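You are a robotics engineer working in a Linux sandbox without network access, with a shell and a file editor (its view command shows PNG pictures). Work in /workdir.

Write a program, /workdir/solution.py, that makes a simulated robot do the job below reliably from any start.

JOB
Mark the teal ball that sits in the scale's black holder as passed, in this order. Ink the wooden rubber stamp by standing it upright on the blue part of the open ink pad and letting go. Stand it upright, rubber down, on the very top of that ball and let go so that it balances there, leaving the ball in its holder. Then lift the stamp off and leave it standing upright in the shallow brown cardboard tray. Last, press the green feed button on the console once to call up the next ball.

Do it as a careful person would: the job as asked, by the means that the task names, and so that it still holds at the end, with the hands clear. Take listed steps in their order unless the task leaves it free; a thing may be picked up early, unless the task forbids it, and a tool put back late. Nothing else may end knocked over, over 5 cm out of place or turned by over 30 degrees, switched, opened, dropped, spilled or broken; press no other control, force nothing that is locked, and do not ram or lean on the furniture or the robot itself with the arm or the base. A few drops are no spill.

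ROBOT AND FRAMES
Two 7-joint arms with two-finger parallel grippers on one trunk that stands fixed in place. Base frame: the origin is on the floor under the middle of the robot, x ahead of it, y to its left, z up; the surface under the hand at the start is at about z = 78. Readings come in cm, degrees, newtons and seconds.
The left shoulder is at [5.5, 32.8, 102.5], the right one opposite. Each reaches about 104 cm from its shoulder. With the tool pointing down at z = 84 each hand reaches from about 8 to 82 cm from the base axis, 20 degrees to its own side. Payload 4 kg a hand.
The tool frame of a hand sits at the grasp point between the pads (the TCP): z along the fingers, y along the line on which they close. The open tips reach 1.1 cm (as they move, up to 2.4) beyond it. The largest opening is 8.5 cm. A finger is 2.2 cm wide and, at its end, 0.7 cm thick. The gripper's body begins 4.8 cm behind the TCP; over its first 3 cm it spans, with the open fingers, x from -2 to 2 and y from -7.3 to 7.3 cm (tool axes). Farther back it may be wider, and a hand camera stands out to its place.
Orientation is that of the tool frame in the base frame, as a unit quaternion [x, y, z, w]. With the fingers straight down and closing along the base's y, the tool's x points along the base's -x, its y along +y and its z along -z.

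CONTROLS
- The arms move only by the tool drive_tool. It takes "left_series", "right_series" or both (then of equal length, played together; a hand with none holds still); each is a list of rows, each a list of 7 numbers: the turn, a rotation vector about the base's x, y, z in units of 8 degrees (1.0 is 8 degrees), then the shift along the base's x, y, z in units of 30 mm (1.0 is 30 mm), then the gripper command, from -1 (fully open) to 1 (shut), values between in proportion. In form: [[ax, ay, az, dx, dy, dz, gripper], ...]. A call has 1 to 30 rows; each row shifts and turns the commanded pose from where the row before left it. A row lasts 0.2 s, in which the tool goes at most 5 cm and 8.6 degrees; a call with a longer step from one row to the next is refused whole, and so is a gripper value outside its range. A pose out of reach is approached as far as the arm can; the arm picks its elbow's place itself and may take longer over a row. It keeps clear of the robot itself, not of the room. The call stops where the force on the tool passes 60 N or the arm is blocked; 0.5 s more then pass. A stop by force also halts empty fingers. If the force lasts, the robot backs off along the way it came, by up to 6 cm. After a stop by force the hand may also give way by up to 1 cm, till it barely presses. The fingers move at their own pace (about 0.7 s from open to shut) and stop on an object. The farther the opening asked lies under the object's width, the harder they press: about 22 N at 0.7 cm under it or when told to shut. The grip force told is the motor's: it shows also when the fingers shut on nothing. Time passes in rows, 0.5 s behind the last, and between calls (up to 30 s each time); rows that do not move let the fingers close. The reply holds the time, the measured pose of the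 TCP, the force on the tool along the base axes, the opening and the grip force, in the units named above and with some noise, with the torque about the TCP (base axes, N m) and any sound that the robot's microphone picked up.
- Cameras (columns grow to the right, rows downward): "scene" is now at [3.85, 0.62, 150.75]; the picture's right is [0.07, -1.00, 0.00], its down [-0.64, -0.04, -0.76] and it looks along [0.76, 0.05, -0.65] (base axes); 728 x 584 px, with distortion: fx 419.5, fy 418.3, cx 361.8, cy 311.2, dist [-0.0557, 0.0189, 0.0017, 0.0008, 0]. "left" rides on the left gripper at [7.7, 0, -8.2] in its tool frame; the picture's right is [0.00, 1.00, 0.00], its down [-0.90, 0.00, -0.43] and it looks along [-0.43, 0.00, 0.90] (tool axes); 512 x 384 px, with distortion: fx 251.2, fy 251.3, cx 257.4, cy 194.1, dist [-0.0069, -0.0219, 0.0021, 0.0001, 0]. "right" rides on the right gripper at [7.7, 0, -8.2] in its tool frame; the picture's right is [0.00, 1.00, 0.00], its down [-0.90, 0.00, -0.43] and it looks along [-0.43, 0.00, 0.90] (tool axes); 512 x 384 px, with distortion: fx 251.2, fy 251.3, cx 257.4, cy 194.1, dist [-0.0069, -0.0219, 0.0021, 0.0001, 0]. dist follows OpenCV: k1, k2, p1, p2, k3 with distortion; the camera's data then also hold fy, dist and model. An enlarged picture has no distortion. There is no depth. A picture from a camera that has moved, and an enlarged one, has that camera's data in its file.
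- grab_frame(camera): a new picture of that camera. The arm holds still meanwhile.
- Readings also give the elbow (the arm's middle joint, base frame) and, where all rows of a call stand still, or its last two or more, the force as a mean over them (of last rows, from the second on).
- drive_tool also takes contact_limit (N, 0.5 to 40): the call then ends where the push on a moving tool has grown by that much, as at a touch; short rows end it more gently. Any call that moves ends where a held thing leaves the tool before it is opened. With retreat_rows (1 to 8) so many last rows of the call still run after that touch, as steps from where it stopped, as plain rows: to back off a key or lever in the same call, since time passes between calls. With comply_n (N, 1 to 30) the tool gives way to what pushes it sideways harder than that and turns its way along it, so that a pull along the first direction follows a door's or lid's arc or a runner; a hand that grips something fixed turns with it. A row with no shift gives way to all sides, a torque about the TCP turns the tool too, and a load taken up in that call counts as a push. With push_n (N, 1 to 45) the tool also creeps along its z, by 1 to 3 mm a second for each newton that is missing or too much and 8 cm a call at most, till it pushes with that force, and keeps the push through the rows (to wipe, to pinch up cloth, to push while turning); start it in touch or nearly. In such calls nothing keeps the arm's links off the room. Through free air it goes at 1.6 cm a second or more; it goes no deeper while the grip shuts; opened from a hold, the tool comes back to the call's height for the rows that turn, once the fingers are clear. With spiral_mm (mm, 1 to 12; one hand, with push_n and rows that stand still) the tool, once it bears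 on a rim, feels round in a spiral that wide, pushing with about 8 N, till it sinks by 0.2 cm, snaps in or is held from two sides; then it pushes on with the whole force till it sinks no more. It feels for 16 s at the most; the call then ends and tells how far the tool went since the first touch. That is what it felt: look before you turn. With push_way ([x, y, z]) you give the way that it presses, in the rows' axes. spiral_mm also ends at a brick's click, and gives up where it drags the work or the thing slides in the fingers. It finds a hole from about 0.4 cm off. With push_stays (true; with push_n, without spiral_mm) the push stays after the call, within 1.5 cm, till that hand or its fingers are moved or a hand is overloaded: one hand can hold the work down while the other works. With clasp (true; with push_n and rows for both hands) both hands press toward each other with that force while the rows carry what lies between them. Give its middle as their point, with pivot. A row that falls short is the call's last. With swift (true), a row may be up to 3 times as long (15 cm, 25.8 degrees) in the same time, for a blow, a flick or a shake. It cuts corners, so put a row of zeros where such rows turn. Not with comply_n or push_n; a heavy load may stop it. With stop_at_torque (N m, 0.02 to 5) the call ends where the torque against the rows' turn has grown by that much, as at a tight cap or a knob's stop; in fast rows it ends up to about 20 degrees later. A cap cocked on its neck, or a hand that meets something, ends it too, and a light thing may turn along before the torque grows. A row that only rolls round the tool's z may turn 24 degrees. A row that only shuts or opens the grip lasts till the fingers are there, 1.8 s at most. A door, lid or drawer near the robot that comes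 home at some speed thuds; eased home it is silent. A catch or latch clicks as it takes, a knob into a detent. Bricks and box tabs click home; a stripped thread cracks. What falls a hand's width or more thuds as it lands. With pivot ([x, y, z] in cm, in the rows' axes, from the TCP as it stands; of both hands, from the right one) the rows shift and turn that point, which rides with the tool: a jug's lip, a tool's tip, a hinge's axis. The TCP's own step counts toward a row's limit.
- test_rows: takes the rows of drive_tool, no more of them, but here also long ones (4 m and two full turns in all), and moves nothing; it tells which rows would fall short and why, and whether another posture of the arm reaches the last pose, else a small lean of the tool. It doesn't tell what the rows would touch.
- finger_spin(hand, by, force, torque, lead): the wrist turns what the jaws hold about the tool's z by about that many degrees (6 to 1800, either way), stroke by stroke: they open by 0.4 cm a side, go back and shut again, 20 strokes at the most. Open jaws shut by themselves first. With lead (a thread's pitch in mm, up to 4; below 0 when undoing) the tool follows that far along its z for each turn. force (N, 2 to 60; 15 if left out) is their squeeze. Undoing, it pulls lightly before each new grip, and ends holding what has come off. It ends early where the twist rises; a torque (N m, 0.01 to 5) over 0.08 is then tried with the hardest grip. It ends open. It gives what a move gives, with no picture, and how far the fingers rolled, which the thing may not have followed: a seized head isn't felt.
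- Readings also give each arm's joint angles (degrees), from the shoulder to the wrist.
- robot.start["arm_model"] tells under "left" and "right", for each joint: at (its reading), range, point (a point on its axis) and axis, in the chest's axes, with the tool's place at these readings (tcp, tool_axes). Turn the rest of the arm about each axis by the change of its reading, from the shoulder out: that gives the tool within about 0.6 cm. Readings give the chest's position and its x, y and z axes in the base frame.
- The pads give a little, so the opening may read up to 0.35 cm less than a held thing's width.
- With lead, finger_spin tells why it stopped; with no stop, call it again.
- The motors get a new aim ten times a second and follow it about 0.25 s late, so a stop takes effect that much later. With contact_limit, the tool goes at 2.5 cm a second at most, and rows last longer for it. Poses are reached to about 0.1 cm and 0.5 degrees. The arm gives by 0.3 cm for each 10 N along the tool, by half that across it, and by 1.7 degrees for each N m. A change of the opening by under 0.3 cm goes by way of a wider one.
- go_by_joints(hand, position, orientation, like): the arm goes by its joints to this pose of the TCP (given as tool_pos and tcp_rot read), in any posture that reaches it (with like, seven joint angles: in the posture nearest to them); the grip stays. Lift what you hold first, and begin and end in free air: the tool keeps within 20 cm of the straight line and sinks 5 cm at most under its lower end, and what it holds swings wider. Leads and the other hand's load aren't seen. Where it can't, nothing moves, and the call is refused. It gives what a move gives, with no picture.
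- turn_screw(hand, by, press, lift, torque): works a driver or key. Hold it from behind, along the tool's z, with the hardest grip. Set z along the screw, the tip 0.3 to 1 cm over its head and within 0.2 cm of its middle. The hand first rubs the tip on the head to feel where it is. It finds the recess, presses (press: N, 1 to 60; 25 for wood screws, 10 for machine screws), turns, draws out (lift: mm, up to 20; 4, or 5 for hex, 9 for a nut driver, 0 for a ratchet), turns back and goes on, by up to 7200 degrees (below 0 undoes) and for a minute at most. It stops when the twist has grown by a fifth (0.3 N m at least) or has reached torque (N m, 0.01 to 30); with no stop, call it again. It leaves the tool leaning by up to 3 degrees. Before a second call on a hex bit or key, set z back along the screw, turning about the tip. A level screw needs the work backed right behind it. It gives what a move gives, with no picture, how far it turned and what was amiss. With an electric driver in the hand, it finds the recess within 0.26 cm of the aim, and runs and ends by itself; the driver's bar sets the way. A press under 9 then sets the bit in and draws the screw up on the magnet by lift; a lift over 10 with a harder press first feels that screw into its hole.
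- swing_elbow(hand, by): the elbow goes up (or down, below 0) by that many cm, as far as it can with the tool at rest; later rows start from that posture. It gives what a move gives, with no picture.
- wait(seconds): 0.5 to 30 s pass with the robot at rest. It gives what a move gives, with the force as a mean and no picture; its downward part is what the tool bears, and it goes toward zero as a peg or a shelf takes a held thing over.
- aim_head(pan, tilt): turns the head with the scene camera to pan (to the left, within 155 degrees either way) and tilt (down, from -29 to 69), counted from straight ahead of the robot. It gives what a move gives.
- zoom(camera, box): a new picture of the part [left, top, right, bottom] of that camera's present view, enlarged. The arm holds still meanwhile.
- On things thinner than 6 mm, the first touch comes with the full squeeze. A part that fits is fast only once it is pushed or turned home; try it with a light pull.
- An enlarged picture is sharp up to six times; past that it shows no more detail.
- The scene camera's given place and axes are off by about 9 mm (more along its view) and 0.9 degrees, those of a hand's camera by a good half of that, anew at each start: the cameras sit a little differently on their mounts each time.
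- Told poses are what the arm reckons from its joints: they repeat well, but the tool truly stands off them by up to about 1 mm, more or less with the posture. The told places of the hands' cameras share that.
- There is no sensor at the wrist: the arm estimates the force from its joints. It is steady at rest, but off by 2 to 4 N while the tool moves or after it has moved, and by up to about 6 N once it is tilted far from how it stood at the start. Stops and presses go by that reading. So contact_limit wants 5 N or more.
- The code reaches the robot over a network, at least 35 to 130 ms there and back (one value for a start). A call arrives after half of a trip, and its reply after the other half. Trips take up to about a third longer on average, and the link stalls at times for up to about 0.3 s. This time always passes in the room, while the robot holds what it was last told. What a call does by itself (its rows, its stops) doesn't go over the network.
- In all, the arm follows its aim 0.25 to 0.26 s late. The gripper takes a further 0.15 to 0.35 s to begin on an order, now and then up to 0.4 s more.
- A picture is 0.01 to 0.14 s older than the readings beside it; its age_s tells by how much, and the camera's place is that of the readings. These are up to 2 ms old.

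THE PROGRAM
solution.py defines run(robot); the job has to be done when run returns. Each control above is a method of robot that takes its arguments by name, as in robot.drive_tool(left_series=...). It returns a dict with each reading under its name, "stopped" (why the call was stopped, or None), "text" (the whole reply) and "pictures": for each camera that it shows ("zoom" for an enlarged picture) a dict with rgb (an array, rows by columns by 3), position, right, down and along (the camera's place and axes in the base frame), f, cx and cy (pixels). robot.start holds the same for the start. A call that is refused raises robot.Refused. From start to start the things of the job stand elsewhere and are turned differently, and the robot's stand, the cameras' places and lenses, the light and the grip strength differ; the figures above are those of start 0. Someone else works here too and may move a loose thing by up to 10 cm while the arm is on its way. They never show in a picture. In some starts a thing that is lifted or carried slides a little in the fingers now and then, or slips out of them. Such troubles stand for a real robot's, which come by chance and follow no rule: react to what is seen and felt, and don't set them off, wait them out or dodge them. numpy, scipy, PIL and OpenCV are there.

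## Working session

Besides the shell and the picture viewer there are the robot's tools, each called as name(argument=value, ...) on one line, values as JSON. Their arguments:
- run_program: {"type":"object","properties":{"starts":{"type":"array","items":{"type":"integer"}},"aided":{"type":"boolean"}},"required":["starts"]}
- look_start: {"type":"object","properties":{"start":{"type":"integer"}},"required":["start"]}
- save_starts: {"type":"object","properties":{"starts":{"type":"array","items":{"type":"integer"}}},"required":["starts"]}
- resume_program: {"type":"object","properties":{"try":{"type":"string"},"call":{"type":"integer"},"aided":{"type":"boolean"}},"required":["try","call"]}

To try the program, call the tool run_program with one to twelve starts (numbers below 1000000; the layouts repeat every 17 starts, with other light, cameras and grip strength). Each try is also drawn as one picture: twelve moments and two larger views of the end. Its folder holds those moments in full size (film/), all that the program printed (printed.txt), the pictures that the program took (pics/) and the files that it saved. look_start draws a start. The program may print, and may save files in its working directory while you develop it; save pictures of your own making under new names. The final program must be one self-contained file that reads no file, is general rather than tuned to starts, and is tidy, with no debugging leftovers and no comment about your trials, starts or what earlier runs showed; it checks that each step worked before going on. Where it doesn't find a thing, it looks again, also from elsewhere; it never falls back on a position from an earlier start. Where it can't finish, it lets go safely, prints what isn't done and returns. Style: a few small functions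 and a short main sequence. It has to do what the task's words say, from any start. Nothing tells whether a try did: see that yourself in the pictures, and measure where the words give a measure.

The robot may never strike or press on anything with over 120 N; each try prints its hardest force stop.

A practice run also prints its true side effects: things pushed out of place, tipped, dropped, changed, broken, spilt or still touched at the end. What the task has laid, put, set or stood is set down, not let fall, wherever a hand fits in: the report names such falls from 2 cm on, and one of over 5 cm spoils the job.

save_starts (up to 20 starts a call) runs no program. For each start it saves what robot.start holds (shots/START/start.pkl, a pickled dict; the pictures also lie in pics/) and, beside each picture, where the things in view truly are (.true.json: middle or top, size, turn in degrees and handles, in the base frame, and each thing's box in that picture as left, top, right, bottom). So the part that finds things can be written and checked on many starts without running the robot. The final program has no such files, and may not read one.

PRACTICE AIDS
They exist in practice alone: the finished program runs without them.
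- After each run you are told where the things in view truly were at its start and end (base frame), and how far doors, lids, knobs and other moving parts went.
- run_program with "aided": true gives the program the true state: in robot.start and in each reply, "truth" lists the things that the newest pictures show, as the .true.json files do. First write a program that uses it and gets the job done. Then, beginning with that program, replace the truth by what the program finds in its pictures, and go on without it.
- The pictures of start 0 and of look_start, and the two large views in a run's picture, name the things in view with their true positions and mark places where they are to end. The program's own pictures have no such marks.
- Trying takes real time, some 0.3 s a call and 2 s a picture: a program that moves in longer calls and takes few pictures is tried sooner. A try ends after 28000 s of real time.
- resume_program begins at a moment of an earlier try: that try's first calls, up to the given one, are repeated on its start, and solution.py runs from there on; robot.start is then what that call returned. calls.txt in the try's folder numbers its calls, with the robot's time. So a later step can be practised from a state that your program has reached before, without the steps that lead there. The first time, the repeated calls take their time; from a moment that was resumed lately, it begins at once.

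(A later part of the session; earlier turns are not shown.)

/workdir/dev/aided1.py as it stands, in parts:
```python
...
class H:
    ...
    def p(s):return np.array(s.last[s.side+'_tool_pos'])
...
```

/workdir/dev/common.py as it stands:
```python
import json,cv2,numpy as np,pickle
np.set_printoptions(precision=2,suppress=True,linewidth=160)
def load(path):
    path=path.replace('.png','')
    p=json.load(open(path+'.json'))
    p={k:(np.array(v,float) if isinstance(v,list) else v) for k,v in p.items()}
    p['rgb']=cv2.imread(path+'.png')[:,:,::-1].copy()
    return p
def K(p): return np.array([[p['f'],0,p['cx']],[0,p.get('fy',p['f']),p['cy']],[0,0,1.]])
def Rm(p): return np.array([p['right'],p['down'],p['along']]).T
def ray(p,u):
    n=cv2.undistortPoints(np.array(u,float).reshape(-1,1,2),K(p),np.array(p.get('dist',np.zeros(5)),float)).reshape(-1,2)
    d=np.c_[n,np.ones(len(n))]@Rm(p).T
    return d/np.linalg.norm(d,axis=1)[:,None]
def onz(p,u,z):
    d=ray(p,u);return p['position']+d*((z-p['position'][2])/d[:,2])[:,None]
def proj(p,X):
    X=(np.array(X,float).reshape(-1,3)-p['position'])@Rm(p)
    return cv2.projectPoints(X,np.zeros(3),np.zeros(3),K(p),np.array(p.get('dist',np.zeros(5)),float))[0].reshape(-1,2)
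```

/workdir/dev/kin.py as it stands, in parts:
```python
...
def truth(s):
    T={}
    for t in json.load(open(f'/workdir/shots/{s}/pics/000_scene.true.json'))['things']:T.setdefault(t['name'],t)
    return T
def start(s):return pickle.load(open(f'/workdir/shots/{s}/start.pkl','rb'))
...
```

```bash
cd /workdir/dev; cat > part1.py <<'E'
"""Ink the stamp, balance it on the ball, stand it in the tray, press FEED.

The right arm does the work. Lengths are in cm and angles in degrees; a pose is
a 4 x 4 matrix, in the base frame unless its name says otherwise.
"""
from collections import namedtuple
from itertools import permutations, product

import cv2
import numpy as np
from numpy.linalg import inv, norm
from scipy.ndimage import map_coordinates
from scipy.optimize import least_squares
from scipy.spatial import ConvexHull
from scipy.spatial.transform import Rotation

UP = np.array([0.0, 0.0, 1.0])
OPEN, SHUT = -1.0, 1.0

# Sizes of the things and of the hand.
BENCH = 78.0
BALL_RADIUS = 11.0
KNOB_HEIGHT, KNOB_WIDTH = 5.9, 3.0
PAD_TOP, PAD_SIZE = BENCH + 1.4, (9.6, 5.8)
TRAY_FLOOR, TRAY_WIDTH = BENCH + 0.4, 25.4
BUTTON_TOP, BUTTON_WIDTH, BUTTON_SPACING = BENCH + 6.3, 1.8, 4.7
FINGER_REACH = 2.4

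# The fixed parts of the test station, as boxes measured from the ball's middle.
STATION = np.array([
    [(-37.5, -17.0, -120), (-33.0, -13.0, 100)],    # guard post
    [(-35.0, -16.0, -120), (100.0, -14.5, 100)],    # guard pane
    [(-8.0, -11.0, -120), (100.0, 10.0, -16)],      # scale and its display
    [(-9.0, -9.0, -120), (100.0, 9.0, -8)],         # ball holder
    [(20.0, -17.0, -120), (100.0, 90.0, 100)],      # ball feeder
])


class Trouble(Exception):
    """A step did not work out."""


# ------------------------------------------------------------------ geometry

def pose(position=(0, 0, 0), rotation=np.eye(3)):
    result = np.eye(4)
    result[:3, :3], result[:3, 3] = rotation, position
    return result


def turn(axes, *angles):
    return Rotation.from_euler(axes, np.squeeze(angles), degrees=True).as_matrix()


def nudge(change):
    """The pose of a shift and a rotation vector, six numbers in all."""
    return pose(change[:3], Rotation.from_rotvec(change[3:], degrees=True).as_matrix())


def apply(frame, points):
    return np.asarray(points) @ frame[:3, :3].T + frame[:3, 3]


def shifted(frame, offset):
    return pose(offset) @ frame


def pointing(heading, pitch, roll=0):
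    """Tool axes for fingers that point pitch degrees below the level, camera on top."""
    return turn("ZYZ", heading, 90 + pitch, 180 + roll)


def tilt(frame):
    return np.degrees(np.arccos(np.clip(frame[2, 2], -1, 1)))


def box(xs, ys, zs):
    return np.array(list(product(xs, ys, zs)), float)


def turned(*profile):
    """Corner points of a round body, from (height, radius) pairs."""
    angles = np.radians(np.arange(0, 360, 12))
    return np.array([(r * np.cos(a), r * np.sin(a), z) for z, r in profile for a in angles])


# -------------------------------------------------------------------- vision

# A thing is a union of convex parts of one colour; rests are the ways it can lie.
Thing = namedtuple("Thing", "name colour parts rests")
STAMP = Thing(
    "stamp", "brown",
    [box((-2.87, 2.87), (-1.47, 1.47), (0.3, 1.8)), turned((1.8, 0.8), (4.0, 0.6)),
     turned((4.0, 0.6), (5.6, 1.4), (6.6, 1.5), (7.4, 0.92))],
    [pose((0, 0, BENCH), turn("z", a)) for a in range(0, 180, 45)])
FALLEN_STAMP = STAMP._replace(rests=[
    pose((0, 0, BENCH + height), turn("z", a) @ lying) for a in range(0, 360, 45)
    for height, lying in ((1.5, turn("x", 90)), (3.3, turn("y", 106)))])
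PAD = Thing("ink pad", "blue", [box((-4.8, 4.8), (-2.9, 2.9), (-0.05, 0))],
            [pose((0, 0, PAD_TOP), turn("z", a)) for a in range(0, 180, 45)])
TRAY = Thing("tray", "brown", [box((-12.7, 12.7), (-12.7, 12.7), (-0.4, 3.6))],
             [pose((0, 0, TRAY_FLOOR), turn("z", a)) for a in range(0, 90, 22)])

# How far a fit may stray from its guess: three shifts, then three turns.
RESTING = np.array([5, 5, 0.03, 0.1, 0.1, 60])
FREE = np.array([2, 2, 0.15, 5, 5, 30])
IN_HAND = np.array([0.4, 0.05, 0.4, 3, 8, 3])


def chroma(rgb):
    """Per pixel, how much redder than blue and how much greener than both it is."""
    r, g, b = np.log(cv2.GaussianBlur(rgb.astype(np.float32), (0, 0), 0.7) + 8).transpose(2, 0, 1)
    return np.dstack([r - b, g - (r + b) / 2])


def finger_parts(width):
    """Convex parts, in the tool frame, that cover the fingers with a little to spare."""
    inner = width / 2 - 0.15
    tip = FINGER_REACH + 0.2 - 1.2 * (width / 8.5) ** 2
    finger = [box((-1.3, 1.3), (inner, inner + 1.7), (tip - 6, tip)),
              np.vstack([box((-2.1, 2.1), (inner + 0.3, inner + 2.6), (tip - 4,)),
                         box((-2.1, 2.1), (1.0, 7.5), (-6.5,))])]
    return finger + [part * (1, -1, 1) for part in finger]


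class Picture:
    """A picture freed of lens distortion and colour cast, with its camera's pose."""

    def __init__(self, data, cast, correction=np.eye(4)):
        self.lens = np.array([[data["f"], 0, data["cx"]],
                              [0, data.get("fy", data["f"]), data["cy"]], [0, 0, 1.0]])
        self.rgb = cv2.undistort(data["rgb"], self.lens, np.array(data.get("dist", np.zeros(5))))
        self.pose = camera_pose(data) @ correction
        warm, green = (chroma(self.rgb) - cast).transpose(2, 0, 1)
        self.masks = {"brown": (warm > 0.3) & (green > -0.1) & (green < 0.2),
                      "blue": (warm < -0.45) & (green < 0.1),
                      "teal": (warm < -0.4) & (green > 0.17),
                      "green": (green > 0.35) & (abs(warm) < 0.9)}
        self.hidden = ~self.rgb.any(axis=2)
        self.hidden[[0, -1], :] = self.hidden[:, [0, -1]] = True

    def project(self, points):
        local = apply(inv(self.pose), points)
        return (local @ self.lens.T)[..., :2] / np.maximum(local[..., 2:], 0.5)

    def rays(self, pixels):
        rays = np.insert(np.asarray(pixels, float), 2, 1, axis=-1) @ inv(self.lens).T
        return rays @ self.pose[:3, :3].T / norm(rays, axis=-1, keepdims=True)

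    def on_level(self, pixels, height):
        rays = self.rays(pixels)
        return self.pose[:3, 3] + rays * (height - self.pose[2, 3]) / rays[..., 2:]

    def draw(self, parts, frame):
        """The silhouette of convex parts."""
        canvas = np.zeros(self.hidden.shape, np.uint8)
        for part in parts:
            corners = np.round(self.project(apply(frame, part)) * 8).astype(np.int32)
            cv2.fillConvexPoly(canvas, cv2.convexHull(corners), 1, shift=3)
        return canvas > 0

    def blobs(self, colour):
        mask = (self.masks[colour] & ~self.hidden).astype(np.uint8)
        count, labels, stats, _ = cv2.connectedComponentsWithStats(mask)
        return [labels == i for i in range(1, count) if stats[i, cv2.CC_STAT_AREA] >= 12]


def camera_pose(data):
    axes = Rotation.from_matrix(np.array([data["right"], data["down"], data["along"]]).T)
    return pose(data["position"], axes.as_matrix())


def grown(mask, pixels):
    return cv2.dilate(mask.astype(np.uint8), np.ones((2 * pixels + 1,) * 2, np.uint8)) > 0


def pixels_of(mask):
    return np.argwhere(mask)[:, ::-1].astype(float)


def outline_distance(picture, thing, frame, pixels):
    """How far pixels lie outside the thing's silhouette; below zero inside it."""
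    sides = [ConvexHull(picture.project(apply(frame, part))).equations for part in thing.parts]
    return np.min([(pixels @ s[:, :2].T + s[:, 2]).max(axis=1) for s in sides], axis=0)


def fit(picture, thing, blob, guess, spread, about=None):
    """Move a thing's pose until its outline lies on the blob's; gives pose and overlap."""
    about = pose(guess[:3, 3]) if about is None else about
    rim = (blob & grown(~blob, 1)) | (~blob & grown(blob, 1))
    edge = pixels_of(rim & ~grown(picture.hidden, 3))
    if len(edge) < 20:
        return guess, 0.0
    edge = edge[::len(edge) // 250 + 1]

    def moved(x):
        return about @ nudge(x * spread) @ inv(about) @ guess

    def misfit(x, slack):
        gap = outline_distance(picture, thing, moved(x), edge) / slack
        return np.r_[np.sign(gap) * np.sqrt(np.log1p(gap ** 2)) * 8 / np.sqrt(len(edge)), x]

    x = np.zeros(6)
    for slack in (np.sqrt(blob.sum()) / 12 + 1, 1.5):
        x = least_squares(misfit, x, args=(slack,), max_nfev=15).x
    drawn = picture.draw(thing.parts, moved(x)) & ~picture.hidden
    return moved(x), (drawn & blob).sum() / (drawn | blob).sum()


def track(picture, thing, guess, spread, about=None):
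    """The thing's pose if it shows close to the guess, else None."""
    drawn = picture.draw(thing.parts, guess)
    near = grown(drawn, int(np.sqrt(drawn.sum()) / 4) + 1)
    blobs = [b for b in picture.blobs(thing.colour) if (b & drawn).any()]
    if not blobs:
        return None
    found, overlap = fit(picture, thing, np.any(blobs, axis=0) & near, guess, spread, about)
    return found if overlap > 0.8 else None


def on_bench(point, ball):
    """Whether a point lies over the free part of the bench, in front of the console."""
    return -42 < point[0] - ball[0] < -6 and -13 < point[1] - ball[1] < 90


def detect(picture, thing, ball):
    """The pose of a thing that rests anywhere on the bench, or None."""
    fits = []
    for blob, rest in product(picture.blobs(thing.colour), thing.rests):
        middle = apply(rest, np.vstack(thing.parts)).mean(axis=0)
        spot = picture.on_level(pixels_of(blob).mean(axis=0), middle[2])
        guess = shifted(rest, spot - middle)
        area = (picture.draw(thing.parts, guess) & ~picture.hidden).sum()
        if on_bench(spot, ball) and 0.4 * area < blob.sum() < 1.8 * area:
            fits.append(fit(picture, thing, blob, guess, RESTING))
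    found, overlap = max(fits, key=lambda f: f[1], default=(None, 0))
    return found if overlap > 0.72 else None


def guess_ball(picture):
    """The ball's middle, roughly, from the circle round its teal panels; or None."""
    blobs = sorted(picture.blobs("teal"), key=np.sum)
    if not blobs or blobs[-1].sum() < 300:
        return None
    centre, radius = cv2.minEnclosingCircle(pixels_of(blobs[-1]).astype(np.float32))
    rays = picture.rays(np.array(centre) + radius * np.array([(1, 0), (-1, 0), (0, 1), (0, -1)]))
    axis = rays.mean(axis=0)
    return picture.pose[:3, 3] + axis / norm(axis) * BALL_RADIUS / np.sqrt(1 - axis @ axis)


def measure_ball(picture, guess, reach):
    """The ball's middle from its outline, sought within reach cm of the guess; or None."""
    origin = picture.pose[:3, 3]
    axis = (guess - origin) / norm(guess - origin)
    cone = np.arcsin(BALL_RADIUS / norm(guess - origin))
    side = np.cross(axis, picture.pose[:3, 0])
    across = np.array([side, np.cross(axis, side)]) / norm(side)
    bearings = np.radians(np.arange(0, 360, 1.5))
    spokes = np.c_[np.cos(bearings), np.sin(bearings), np.ones_like(bearings)]
    pixel = 1 / picture.lens[0, 0]
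    count = int(cone * reach / BALL_RADIUS / pixel) + 2

    # Edge strength along spokes that cross the expected outline.
    angles = cone + pixel * np.arange(-2 * count, 2 * count + 1)
    rays = (axis * np.cos(angles)[:, None]
            + (spokes[:, :2] @ across)[:, None] * np.sin(angles)[:, None])
    at = picture.project(origin + 50 * rays).transpose(2, 0, 1)[::-1]
    smooth = cv2.GaussianBlur(picture.rgb.astype(np.float32), (0, 0), 0.8)
    colours = np.dstack([map_coordinates(smooth[..., c], at, order=1) for c in range(3)])
    visible = map_coordinates(grown(picture.hidden, 3).astype(float), at, order=0, cval=1) == 0
    edges = norm(np.gradient(colours, axis=1), axis=2) * visible

    # The circle that most spokes vote for.
    steps = np.unique(np.linspace(-count, count, 31).round())
    circles = np.array(list(product(steps, steps, steps)))
    votes = cv2.blur(edges / (edges + 6), (count // 15 * 2 + 1, 1))
    columns = np.clip(circles @ spokes.T + 2 * count, 0, 4 * count).round().astype(int)
    rows = np.arange(len(spokes))
    circle = circles[votes[rows, columns].sum(axis=1).argmax()]

    # The cone through the edges next to that circle.
    for window in (count // 15 + 3, 3, 2):
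        expected = np.clip(spokes @ circle + 2 * count, window + 1, 4 * count - window - 1)
        nearby = expected.round().astype(int)[:, None] + np.arange(-window, window + 1)
        peak = nearby[rows, edges[rows[:, None], nearby].argmax(axis=1)]
        before, top, after = (edges[rows, peak + k] for k in (-1, 0, 1))
        good = (top > 3) & (top >= before) & (top > after) & (before * after > 0)
        if good.sum() < 70:
            return None
        offset = (peak + (after - before) / np.maximum(4 * top - 2 * (before + after), 1e-6))[good]
        circle = least_squares(lambda c: spokes[good] @ c + 2 * count - offset, circle,
                               loss="cauchy", f_scale=0.5).x
    angle = (cone + pixel * (offset - 2 * count))[:, None]
    rim = axis * np.cos(angle) + spokes[good, :2] @ across * np.sin(angle)
    best = least_squares(lambda m: (norm(np.cross(rim, m), axis=1) - BALL_RADIUS) / norm(m) / pixel,
                         guess - origin, loss="cauchy", f_scale=0.5)
    return origin + best.x if (abs(best.fun) < 1).sum() > 70 else None


def detect_button(picture):
    """The top of the FEED button, the green one beside the blue one; or None."""
    def buttons(colour):
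        for blob in picture.blobs(colour):
            spots = picture.on_level(pixels_of(blob), BUTTON_TOP - 0.15)
            widths = 4 * np.sqrt(np.linalg.eigvalsh(np.cov(spots[:, :2].T)) + 1e-9)
            if 0.7 * BUTTON_WIDTH < widths[0] and widths[1] < 1.6 * BUTTON_WIDTH:
                yield spots.mean(axis=0) + 0.15 * UP

    for green, blue in product(buttons("green"), buttons("blue")):
        if abs(norm(green - blue) - BUTTON_SPACING) < 0.7:
            return green
    return None


E
cat > t_scene.py <<'E'
from kin import truth,start
from part1 import *
import time
np.set_printoptions(precision=2,suppress=True,linewidth=200)
def yaw(T):return np.degrees(np.arctan2(T[1,0],T[0,0]))
for s in range(17):
    d=start(s);T=truth(s);t=time.time()
    for cam in ('scene',):
        dat=d['pictures'][cam];p=Picture(dat,np.median(chroma(dat['rgb']),axis=(0,1)))
        B=np.array(T['soccer ball']['centre']);g=guess_ball(p);b=measure_ball(p,g,3)
        o=[s,'ball',g-B,None if b is None else b-B]
        for th,n,k,m in((STAMP,'rubber stamp','centre',180),(PAD,'ink pad','top',180),(TRAY,'box lid','top',90)):
            f=detect(p,th,B if b is None else b)
            o+=[th.name,None if f is None else np.r_[f[:2,3]-T[n][k][:2],(yaw(f)-T[n]['yaw']+m/2)%m-m/2]]
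        f=detect_button(p);o+=['btn',None if f is None else f-T['feed button']['handles'][0]]
        print(*o,'%.1fs'%(time.time()-t))
E
python3 t_scene.py
```

```text
0 ball [ 69.73 -17.86 -20.05] [110.12 -29.95 -35.22] stamp None ink pad None tray None btn [3.58 0.44 0.  ] 0.3s
1 ball [ 55.61 -19.13 -17.62] [122.33 -36.98 -45.57] stamp None ink pad None tray None btn [ 1.73 -0.57  0.  ] 0.4s
2 ball [ 61.83 -24.44 -26.55] [117.56 -44.84 -51.71] stamp None ink pad None tray None btn [-0.98 -0.45  0.  ] 0.3s
3 ball [108.27 -38.2  -41.74] [199.37 -74.28 -85.61] stamp None ink pad None tray None btn [-1.18  0.49  0.  ] 0.3s
4 ball [ 66.5  -23.23 -22.5 ] [106.56 -36.16 -37.14] stamp None ink pad None tray None btn [1.09 0.18 0.  ] 0.4s
5 ball [ 73.92 -24.52 -25.37] [125.46 -41.98 -46.9 ] stamp None ink pad None tray None btn [0.66 0.1  0.  ] 0.3s
6 ball [ 69.44 -24.5  -28.73] [114.6  -41.36 -48.27] stamp None ink pad None tray None btn [0.79 1.27 0.  ] 0.3s
7 ball [ 52.38 -18.96 -18.34] [117.39 -38.05 -47.07] stamp None ink pad None tray None btn [-0.16 -1.01  0.  ] 0.4s
8 ball [ 64.04 -17.22 -23.56] [134.25 -34.37 -54.66] stamp None ink pad None tray None btn [-0.07  0.13  0.  ] 0.3s
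9 ball [ 58.99 -17.72 -23.92] [127.97 -35.84 -56.24] stamp None ink pad None tray None btn [ 0.87 -0.2   0.  ] 0.2s
10 ball [ 75.92 -27.27 -22.41] [118.85 -43.8  -38.73] stamp None ink pad None tray None btn [ 1.82 -0.82  0.  ] 0.3s
11 ball [ 64.43 -19.32 -20.76] [103.69 -32.67 -37.12] stamp None ink pad None tray None btn [-0.71 -1.14  0.  ] 0.3s
12 ball [ 75.42 -23.91 -27.52] [101.35 -33.89 -37.74] stamp None ink pad None tray None btn [0.7  1.44 0.  ] 0.3s
13 ball [ 76.28 -25.04 -25.35] [146.4  -44.76 -52.79] stamp None ink pad None tray None btn [1.45 0.53 0.  ] 0.2s
14 ball [ 74.86 -18.31 -25.6 ] [128.95 -30.14 -45.98] stamp None ink pad None tray None btn [0.17 2.18 0.  ] 0.4s
15 ball [ 66.81 -21.84 -24.1 ] [110.05 -37.39 -42.47] stamp None ink pad None tray None btn [-1.59  2.08  0.  ] 0.3s
16 ball [ 67.36 -19.36 -20.03] [110.43 -31.37 -36.19] stamp None ink pad None tray None btn [ 0.1 -0.7  0. ] 0.3s
```

```bash
cd /workdir/dev; cat > t_mask.py <<'E'
from kin import truth,start
from part1 import *
L=[]
for s in (0,3,9,13,11,15):
    d=start(s);dat=d['pictures']['scene'];cast=np.median(chroma(dat['rgb']),axis=(0,1));p=Picture(dat,cast)
    im=(p.rgb[:,:,::-1]*0.6).astype(np.uint8)
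    for k,c in(('brown',(0,128,255)),('blue',(255,0,0)),('teal',(255,255,0)),('green',(0,255,0))):im[p.masks[k]]=c
    L.append(im)
    u=p.project(np.array(truth(s)['soccer ball']['centre'])).astype(int);c=(chroma(p.rgb)-cast)[u[1]-35:u[1]+35,u[0]-35:u[0]+35].reshape(-1,2);c=c[c[:,0]<-.3]
    print(s,np.percentile(c,[10,50,90],axis=0).round(2).tolist())
cv2.imwrite('a.png',np.vstack([np.hstack(L[:3]),np.hstack(L[3:])]))
E
python3 t_mask.py
```

```text
0 [[-0.71, 0.17], [-0.68, 0.29], [-0.41, 0.32]]
3 [[-0.71, 0.17], [-0.65, 0.27], [-0.42, 0.3]]
9 [[-0.73, 0.18], [-0.67, 0.28], [-0.44, 0.31]]
13 [[-0.71, 0.16], [-0.66, 0.28], [-0.39, 0.31]]
11 [[-0.73, 0.17], [-0.67, 0.28], [-0.41, 0.31]]
15 [[-0.7, 0.17], [-0.63, 0.27], [-0.4, 0.3]]
```

View /workdir/dev/a.png

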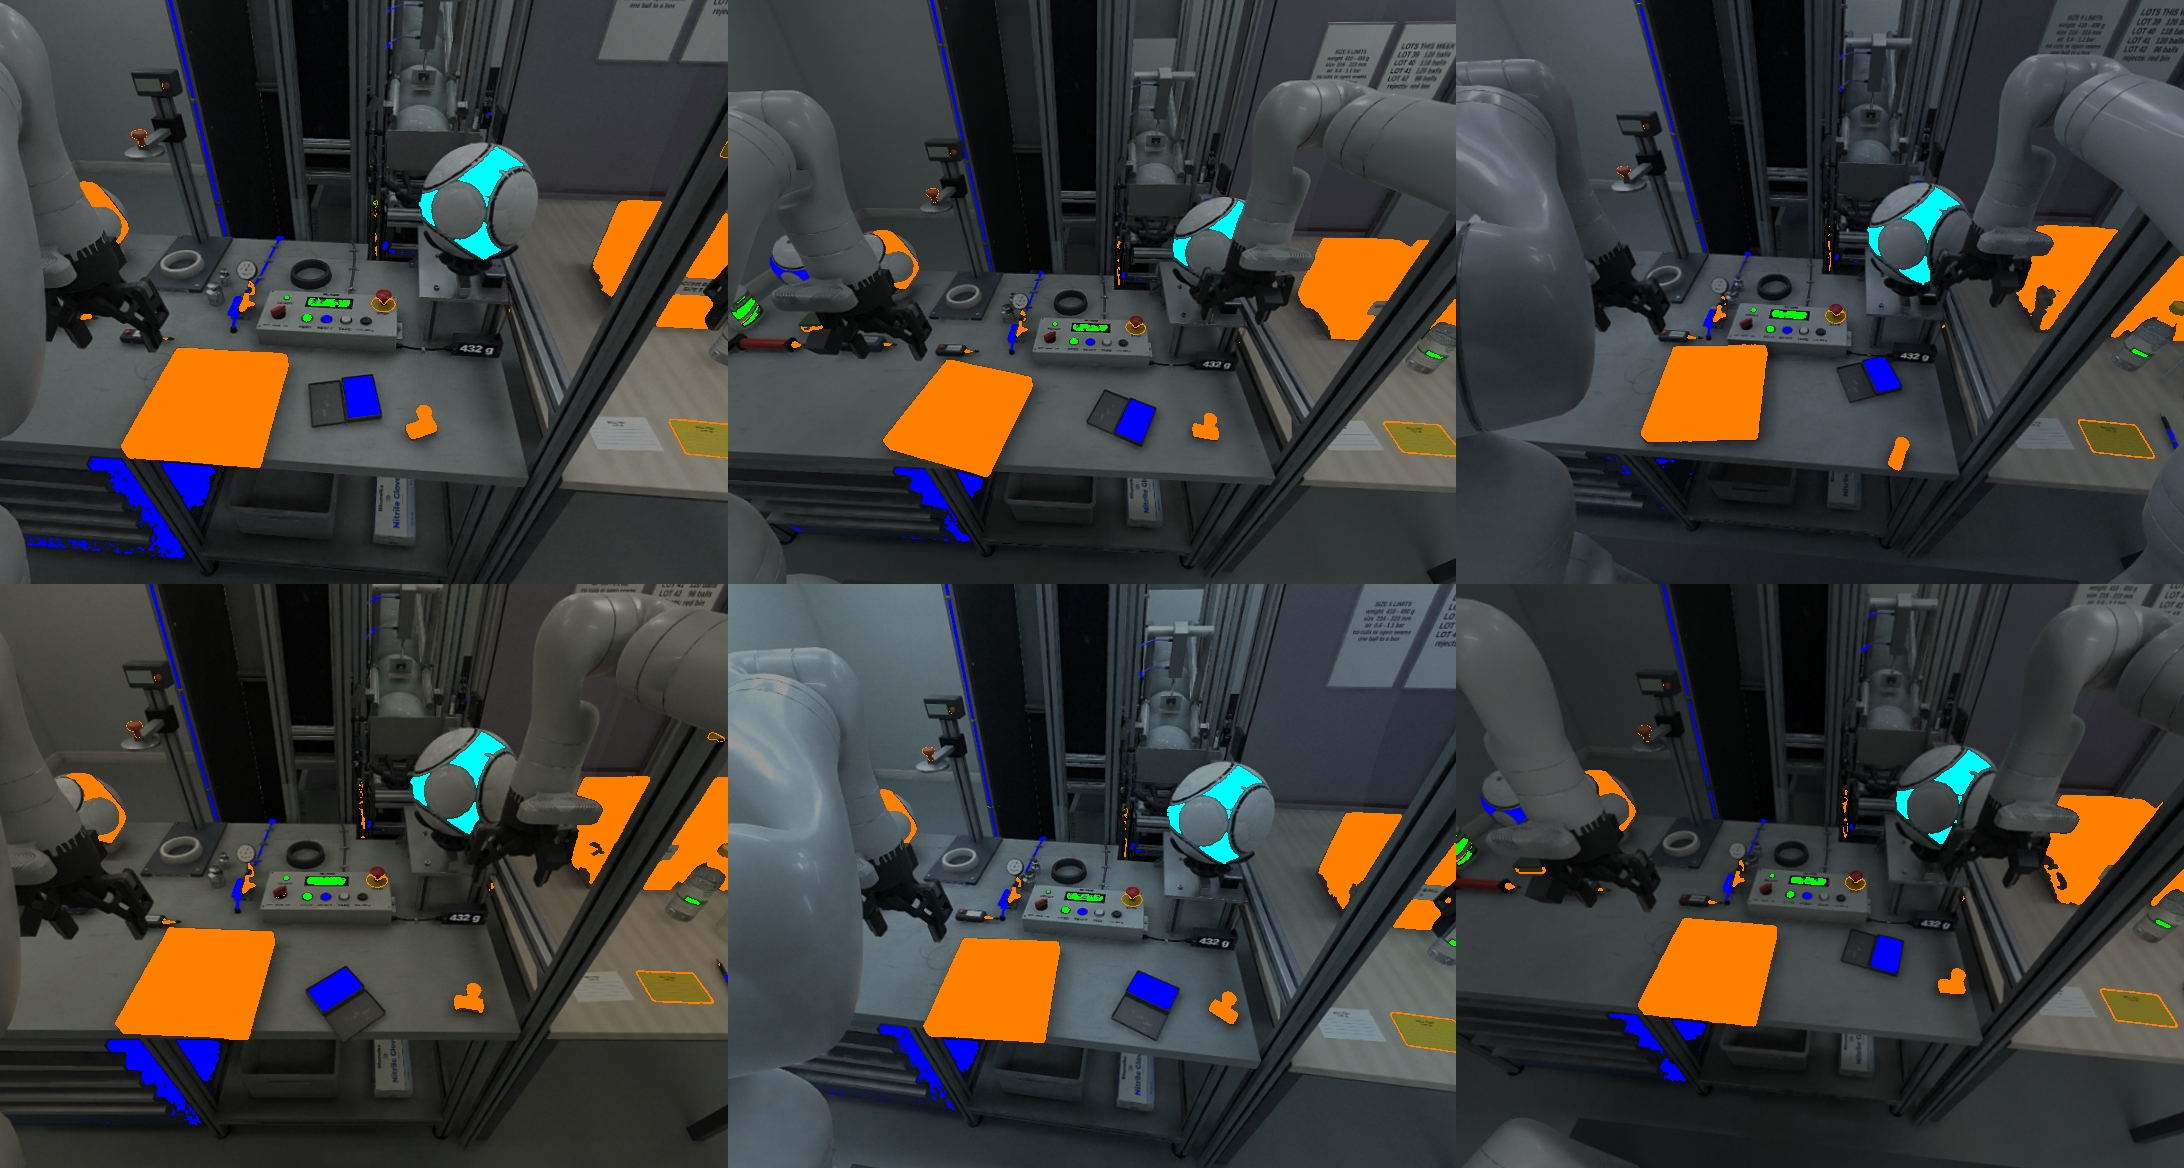

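```bash
cd /workdir && ls -la . dev runs && cat dev/part1.py
```

```text
.:
total 32
drwxr-xr-x  7 agent agent 4096 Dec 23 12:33 .
drwxr-xr-x 22 root  root  4096 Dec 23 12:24 ..
drwxr-xr-x  2 agent agent 4096 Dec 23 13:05 dev
drwxr-xr-x  2 agent agent 4096 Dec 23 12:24 pics
drwxr-xr-x  5 agent agent 4096 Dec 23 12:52 runs
drwxr-xr-x 19 agent agent 4096 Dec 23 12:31 shots
-rw-r--r--  1 agent agent 2766 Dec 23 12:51 solution.py
drwxr-xr-x  3 agent agent 4096 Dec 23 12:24 start0

dev:
total 24136
drwxr-xr-x 2 agent agent    4096 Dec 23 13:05 .
drwxr-xr-x 7 agent agent    4096 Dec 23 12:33 ..
-rw-r--r-- 1 agent agent 3039487 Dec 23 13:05 a.png
-rw-r--r-- 1 agent agent    4915 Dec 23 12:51 aided1.py
-rw-r--r-- 1 agent agent  515052 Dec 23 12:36 b.png
-rw-r--r-- 1 agent agent     682 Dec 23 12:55 col.py
-rw-r--r-- 1 agent agent     988 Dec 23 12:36 common.py
-rw-r--r-- 1 agent agent    3455 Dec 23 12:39 kin.py
-rw-r--r-- 1 agent agent 4060840 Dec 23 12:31 m0.png
-rw-r--r-- 1 agent agent 4163021 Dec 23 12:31 m1.png
-rw-r--r-- 1 agent agent 3358534 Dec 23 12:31 m2.png
-rw-r--r-- 1 agent agent     836 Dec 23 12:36 meas.py
-rw-r--r-- 1 agent agent 4490700 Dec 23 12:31 ml.png
-rw-r--r-- 1 agent agent     536 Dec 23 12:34 mont.py
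-rw-r--r-- 1 agent agent 5005268 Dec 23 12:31 mr.png
-rw-r--r-- 1 agent agent   13624 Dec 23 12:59 part1.py
-rw-r--r-- 1 agent agent     174 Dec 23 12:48 pr.sh
-rw-r--r-- 1 agent agent     952 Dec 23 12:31 summ.py
-rw-r--r-- 1 agent agent     659 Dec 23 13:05 t_mask.py
-rw-r--r-- 1 agent agent     893 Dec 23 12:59 t_scene.py

runs:
total 20
drwxr-xr-x 5 agent agent 4096 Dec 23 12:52 .
drwxr-xr-x 7 agent agent 4096 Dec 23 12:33 ..
drwxr-xr-x 4 agent agent 4096 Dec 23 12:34 002_start0
drwxr-xr-x 4 agent agent 4096 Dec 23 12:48 003_start0
drwxr-xr-x 4 agent agent 4096 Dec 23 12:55 004_start0
"""Ink the stamp, balance it on the ball, stand it in the tray, press FEED.

The right arm does the work. Lengths are in cm and angles in degrees; a pose is
a 4 x 4 matrix, in the base frame unless its name says otherwise.
"""
from collections import namedtuple
from itertools import permutations, product

import cv2
import numpy as np
from numpy.linalg import inv, norm
from scipy.ndimage import map_coordinates
from scipy.optimize import least_squares
from scipy.spatial import ConvexHull
from scipy.spatial.transform import Rotation

UP = np.array([0.0, 0.0, 1.0])
OPEN, SHUT = -1.0, 1.0

# Sizes of the things and of the hand.
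BENCH = 78.0
BALL_RADIUS = 11.0
KNOB_HEIGHT, KNOB_WIDTH = 5.9, 3.0
PAD_TOP, PAD_SIZE = BENCH + 1.4, (9.6, 5.8)
TRAY_FLOOR, TRAY_WIDTH = BENCH + 0.4, 25.4
BUTTON_TOP, BUTTON_WIDTH, BUTTON_SPACING = BENCH + 6.3, 1.8, 4.7
FINGER_REACH = 2.4

# The fixed parts of the test station, as boxes measured from the ball's middle.
STATION = np.array([
    [(-37.5, -17.0, -120), (-33.0, -13.0, 100)],    # guard post
    [(-35.0, -16.0, -120), (100.0, -14.5, 100)],    # guard pane
    [(-8.0, -11.0, -120), (100.0, 10.0, -16)],      # scale and its display
    [(-9.0, -9.0, -120), (100.0, 9.0, -8)],         # ball holder
    [(20.0, -17.0, -120), (100.0, 90.0, 100)],      # ball feeder
])


class Trouble(Exception):
    """A step did not work out."""


# ------------------------------------------------------------------ geometry

def pose(position=(0, 0, 0), rotation=np.eye(3)):
    result = np.eye(4)
    result[:3, :3], result[:3, 3] = rotation, position
    return result


def turn(axes, *angles):
    return Rotation.from_euler(axes, np.squeeze(angles), degrees=True).as_matrix()


def nudge(change):
    """The pose of a shift and a rotation vector, six numbers in all."""
    return pose(change[:3], Rotation.from_rotvec(change[3:], degrees=True).as_matrix())


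def apply(frame, points):
    return np.asarray(points) @ frame[:3, :3].T + frame[:3, 3]


def shifted(frame, offset):
    return pose(offset) @ frame


def pointing(heading, pitch, roll=0):
    """Tool axes for fingers that point pitch degrees below the level, camera on top."""
    return turn("ZYZ", heading, 90 + pitch, 180 + roll)


def tilt(frame):
    return np.degrees(np.arccos(np.clip(frame[2, 2], -1, 1)))


def box(xs, ys, zs):
    return np.array(list(product(xs, ys, zs)), float)


def turned(*profile):
    """Corner points of a round body, from (height, radius) pairs."""
    angles = np.radians(np.arange(0, 360, 12))
    return np.array([(r * np.cos(a), r * np.sin(a), z) for z, r in profile for a in angles])


# -------------------------------------------------------------------- vision

# A thing is a union of convex parts of one colour; rests are the ways it can lie.
Thing = namedtuple("Thing", "name colour parts rests")
STAMP = Thing(
    "stamp", "brown",
    [box((-2.87, 2.87), (-1.47, 1.47), (0.3, 1.8)), turned((1.8, 0.8), (4.0, 0.6)),
     turned((4.0, 0.6), (5.6, 1.4), (6.6, 1.5), (7.4, 0.92))],
    [pose((0, 0, BENCH), turn("z", a)) for a in range(0, 180, 45)])
FALLEN_STAMP = STAMP._replace(rests=[
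    pose((0, 0, BENCH + height), turn("z", a) @ lying) for a in range(0, 360, 45)
    for height, lying in ((1.5, turn("x", 90)), (3.3, turn("y", 106)))])
PAD = Thing("ink pad", "blue", [box((-4.8, 4.8), (-2.9, 2.9), (-0.05, 0))],
            [pose((0, 0, PAD_TOP), turn("z", a)) for a in range(0, 180, 45)])
TRAY = Thing("tray", "brown", [box((-12.7, 12.7), (-12.7, 12.7), (-0.4, 3.6))],
             [pose((0, 0, TRAY_FLOOR), turn("z", a)) for a in range(0, 90, 22)])

# How far a fit may stray from its guess: three shifts, then three turns.
RESTING = np.array([5, 5, 0.03, 0.1, 0.1, 60])
FREE = np.array([2, 2, 0.15, 5, 5, 30])
IN_HAND = np.array([0.4, 0.05, 0.4, 3, 8, 3])


def chroma(rgb):
    """Per pixel, how much redder than blue and how much greener than both it is."""
    r, g, b = np.log(cv2.GaussianBlur(rgb.astype(np.float32), (0, 0), 0.7) + 8).transpose(2, 0, 1)
    return np.dstack([r - b, g - (r + b) / 2])


def finger_parts(width):
    """Convex parts, in the tool frame, that cover the fingers with a little to spare."""
    inner = width / 2 - 0.15
    tip = FINGER_REACH + 0.2 - 1.2 * (width / 8.5) ** 2
    finger = [box((-1.3, 1.3), (inner, inner + 1.7), (tip - 6, tip)),
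              np.vstack([box((-2.1, 2.1), (inner + 0.3, inner + 2.6), (tip - 4,)),
                         box((-2.1, 2.1), (1.0, 7.5), (-6.5,))])]
    return finger + [part * (1, -1, 1) for part in finger]


class Picture:
    """A picture freed of lens distortion and colour cast, with its camera's pose."""

    def __init__(self, data, cast, correction=np.eye(4)):
        self.lens = np.array([[data["f"], 0, data["cx"]],
                              [0, data.get("fy", data["f"]), data["cy"]], [0, 0, 1.0]])
        self.rgb = cv2.undistort(data["rgb"], self.lens, np.array(data.get("dist", np.zeros(5))))
        self.pose = camera_pose(data) @ correction
        warm, green = (chroma(self.rgb) - cast).transpose(2, 0, 1)
        self.masks = {"brown": (warm > 0.3) & (green > -0.1) & (green < 0.2),
                      "blue": (warm < -0.45) & (green < 0.1),
                      "teal": (warm < -0.4) & (green > 0.17),
                      "green": (green > 0.35) & (abs(warm) < 0.9)}
        self.hidden = ~self.rgb.any(axis=2)
        self.hidden[[0, -1], :] = self.hidden[:, [0, -1]] = True

    def project(self, points):
        local = apply(inv(self.pose), points)
        return (local @ self.lens.T)[..., :2] / np.maximum(local[..., 2:], 0.5)

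    def rays(self, pixels):
        rays = np.insert(np.asarray(pixels, float), 2, 1, axis=-1) @ inv(self.lens).T
        return rays @ self.pose[:3, :3].T / norm(rays, axis=-1, keepdims=True)

    def on_level(self, pixels, height):
        rays = self.rays(pixels)
        return self.pose[:3, 3] + rays * (height - self.pose[2, 3]) / rays[..., 2:]

    def draw(self, parts, frame):
        """The silhouette of convex parts."""
        canvas = np.zeros(self.hidden.shape, np.uint8)
        for part in parts:
            corners = np.round(self.project(apply(frame, part)) * 8).astype(np.int32)
            cv2.fillConvexPoly(canvas, cv2.convexHull(corners), 1, shift=3)
        return canvas > 0

    def blobs(self, colour):
        mask = (self.masks[colour] & ~self.hidden).astype(np.uint8)
        count, labels, stats, _ = cv2.connectedComponentsWithStats(mask)
        return [labels == i for i in range(1, count) if stats[i, cv2.CC_STAT_AREA] >= 12]


def camera_pose(data):
    axes = Rotation.from_matrix(np.array([data["right"], data["down"], data["along"]]).T)
    return pose(data["position"], axes.as_matrix())


def grown(mask, pixels):
    return cv2.dilate(mask.astype(np.uint8), np.ones((2 * pixels + 1,) * 2, np.uint8)) > 0


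def pixels_of(mask):
    return np.argwhere(mask)[:, ::-1].astype(float)


def outline_distance(picture, thing, frame, pixels):
    """How far pixels lie outside the thing's silhouette; below zero inside it."""
    sides = [ConvexHull(picture.project(apply(frame, part))).equations for part in thing.parts]
    return np.min([(pixels @ s[:, :2].T + s[:, 2]).max(axis=1) for s in sides], axis=0)


def fit(picture, thing, blob, guess, spread, about=None):
    """Move a thing's pose until its outline lies on the blob's; gives pose and overlap."""
    about = pose(guess[:3, 3]) if about is None else about
    rim = (blob & grown(~blob, 1)) | (~blob & grown(blob, 1))
    edge = pixels_of(rim & ~grown(picture.hidden, 3))
    if len(edge) < 20:
        return guess, 0.0
    edge = edge[::len(edge) // 250 + 1]

    def moved(x):
        return about @ nudge(x * spread) @ inv(about) @ guess

    def misfit(x, slack):
        gap = outline_distance(picture, thing, moved(x), edge) / slack
        return np.r_[np.sign(gap) * np.sqrt(np.log1p(gap ** 2)) * 8 / np.sqrt(len(edge)), x]

    x = np.zeros(6)
    for slack in (np.sqrt(blob.sum()) / 12 + 1, 1.5):
        x = least_squares(misfit, x, args=(slack,), max_nfev=15).x
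    drawn = picture.draw(thing.parts, moved(x)) & ~picture.hidden
    return moved(x), (drawn & blob).sum() / (drawn | blob).sum()


def track(picture, thing, guess, spread, about=None):
    """The thing's pose if it shows close to the guess, else None."""
    drawn = picture.draw(thing.parts, guess)
    near = grown(drawn, int(np.sqrt(drawn.sum()) / 4) + 1)
    blobs = [b for b in picture.blobs(thing.colour) if (b & drawn).any()]
    if not blobs:
        return None
    found, overlap = fit(picture, thing, np.any(blobs, axis=0) & near, guess, spread, about)
    return found if overlap > 0.8 else None


def on_bench(point, ball):
    """Whether a point lies over the free part of the bench, in front of the console."""
    return -42 < point[0] - ball[0] < -6 and -13 < point[1] - ball[1] < 90


def detect(picture, thing, ball):
    """The pose of a thing that rests anywhere on the bench, or None."""
    fits = []
    for blob, rest in product(picture.blobs(thing.colour), thing.rests):
        middle = apply(rest, np.vstack(thing.parts)).mean(axis=0)
        spot = picture.on_level(pixels_of(blob).mean(axis=0), middle[2])
        guess = shifted(rest, spot - middle)
        area = (picture.draw(thing.parts, guess) & ~picture.hidden).sum()
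        if on_bench(spot, ball) and 0.4 * area < blob.sum() < 1.8 * area:
            fits.append(fit(picture, thing, blob, guess, RESTING))
    found, overlap = max(fits, key=lambda f: f[1], default=(None, 0))
    return found if overlap > 0.72 else None


def guess_ball(picture):
    """The ball's middle, roughly, from the circle round its teal panels; or None."""
    blobs = sorted(picture.blobs("teal"), key=np.sum)
    if not blobs or blobs[-1].sum() < 300:
        return None
    centre, radius = cv2.minEnclosingCircle(pixels_of(blobs[-1]).astype(np.float32))
    rays = picture.rays(np.array(centre) + radius * np.array([(1, 0), (-1, 0), (0, 1), (0, -1)]))
    axis = rays.mean(axis=0)
    return picture.pose[:3, 3] + axis / norm(axis) * BALL_RADIUS / np.sqrt(1 - axis @ axis)


def measure_ball(picture, guess, reach):
    """The ball's middle from its outline, sought within reach cm of the guess; or None."""
    origin = picture.pose[:3, 3]
    axis = (guess - origin) / norm(guess - origin)
    cone = np.arcsin(BALL_RADIUS / norm(guess - origin))
    side = np.cross(axis, picture.pose[:3, 0])
    across = np.array([side, np.cross(axis, side)]) / norm(side)
    bearings = np.radians(np.arange(0, 360, 1.5))
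    spokes = np.c_[np.cos(bearings), np.sin(bearings), np.ones_like(bearings)]
    pixel = 1 / picture.lens[0, 0]
    count = int(cone * reach / BALL_RADIUS / pixel) + 2

    # Edge strength along spokes that cross the expected outline.
    angles = cone + pixel * np.arange(-2 * count, 2 * count + 1)
    rays = (axis * np.cos(angles)[:, None]
            + (spokes[:, :2] @ across)[:, None] * np.sin(angles)[:, None])
    at = picture.project(origin + 50 * rays).transpose(2, 0, 1)[::-1]
    smooth = cv2.GaussianBlur(picture.rgb.astype(np.float32), (0, 0), 0.8)
    colours = np.dstack([map_coordinates(smooth[..., c], at, order=1) for c in range(3)])
    visible = map_coordinates(grown(picture.hidden, 3).astype(float), at, order=0, cval=1) == 0
    edges = norm(np.gradient(colours, axis=1), axis=2) * visible

    # The circle that most spokes vote for.
    steps = np.unique(np.linspace(-count, count, 31).round())
    circles = np.array(list(product(steps, steps, steps)))
    votes = cv2.blur(edges / (edges + 6), (count // 15 * 2 + 1, 1))
    columns = np.clip(circles @ spokes.T + 2 * count, 0, 4 * count).round().astype(int)
    rows = np.arange(len(spokes))
    circle = circles[votes[rows, columns].sum(axis=1).argmax()]

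    # The cone through the edges next to that circle.
    for window in (count // 15 + 3, 3, 2):
        expected = np.clip(spokes @ circle + 2 * count, window + 1, 4 * count - window - 1)
        nearby = expected.round().astype(int)[:, None] + np.arange(-window, window + 1)
        peak = nearby[rows, edges[rows[:, None], nearby].argmax(axis=1)]
        before, top, after = (edges[rows, peak + k] for k in (-1, 0, 1))
        good = (top > 3) & (top >= before) & (top > after) & (before * after > 0)
        if good.sum() < 70:
            return None
        offset = (peak + (after - before) / np.maximum(4 * top - 2 * (before + after), 1e-6))[good]
        circle = least_squares(lambda c: spokes[good] @ c + 2 * count - offset, circle,
                               loss="cauchy", f_scale=0.5).x
    angle = (cone + pixel * (offset - 2 * count))[:, None]
    rim = axis * np.cos(angle) + spokes[good, :2] @ across * np.sin(angle)
    best = least_squares(lambda m: (norm(np.cross(rim, m), axis=1) - BALL_RADIUS) / norm(m) / pixel,
                         guess - origin, loss="cauchy", f_scale=0.5)
    return origin + best.x if (abs(best.fun) < 1).sum() > 70 else None


def detect_button(picture):
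    """The top of the FEED button, the green one beside the blue one; or None."""
    def buttons(colour):
        for blob in picture.blobs(colour):
            spots = picture.on_level(pixels_of(blob), BUTTON_TOP - 0.15)
            widths = 4 * np.sqrt(np.linalg.eigvalsh(np.cov(spots[:, :2].T)) + 1e-9)
            if 0.7 * BUTTON_WIDTH < widths[0] and widths[1] < 1.6 * BUTTON_WIDTH:
                yield spots.mean(axis=0) + 0.15 * UP

    for green, blue in product(buttons("green"), buttons("blue")):
        if abs(norm(green - blue) - BUTTON_SPACING) < 0.7:
            return green
    return None
```

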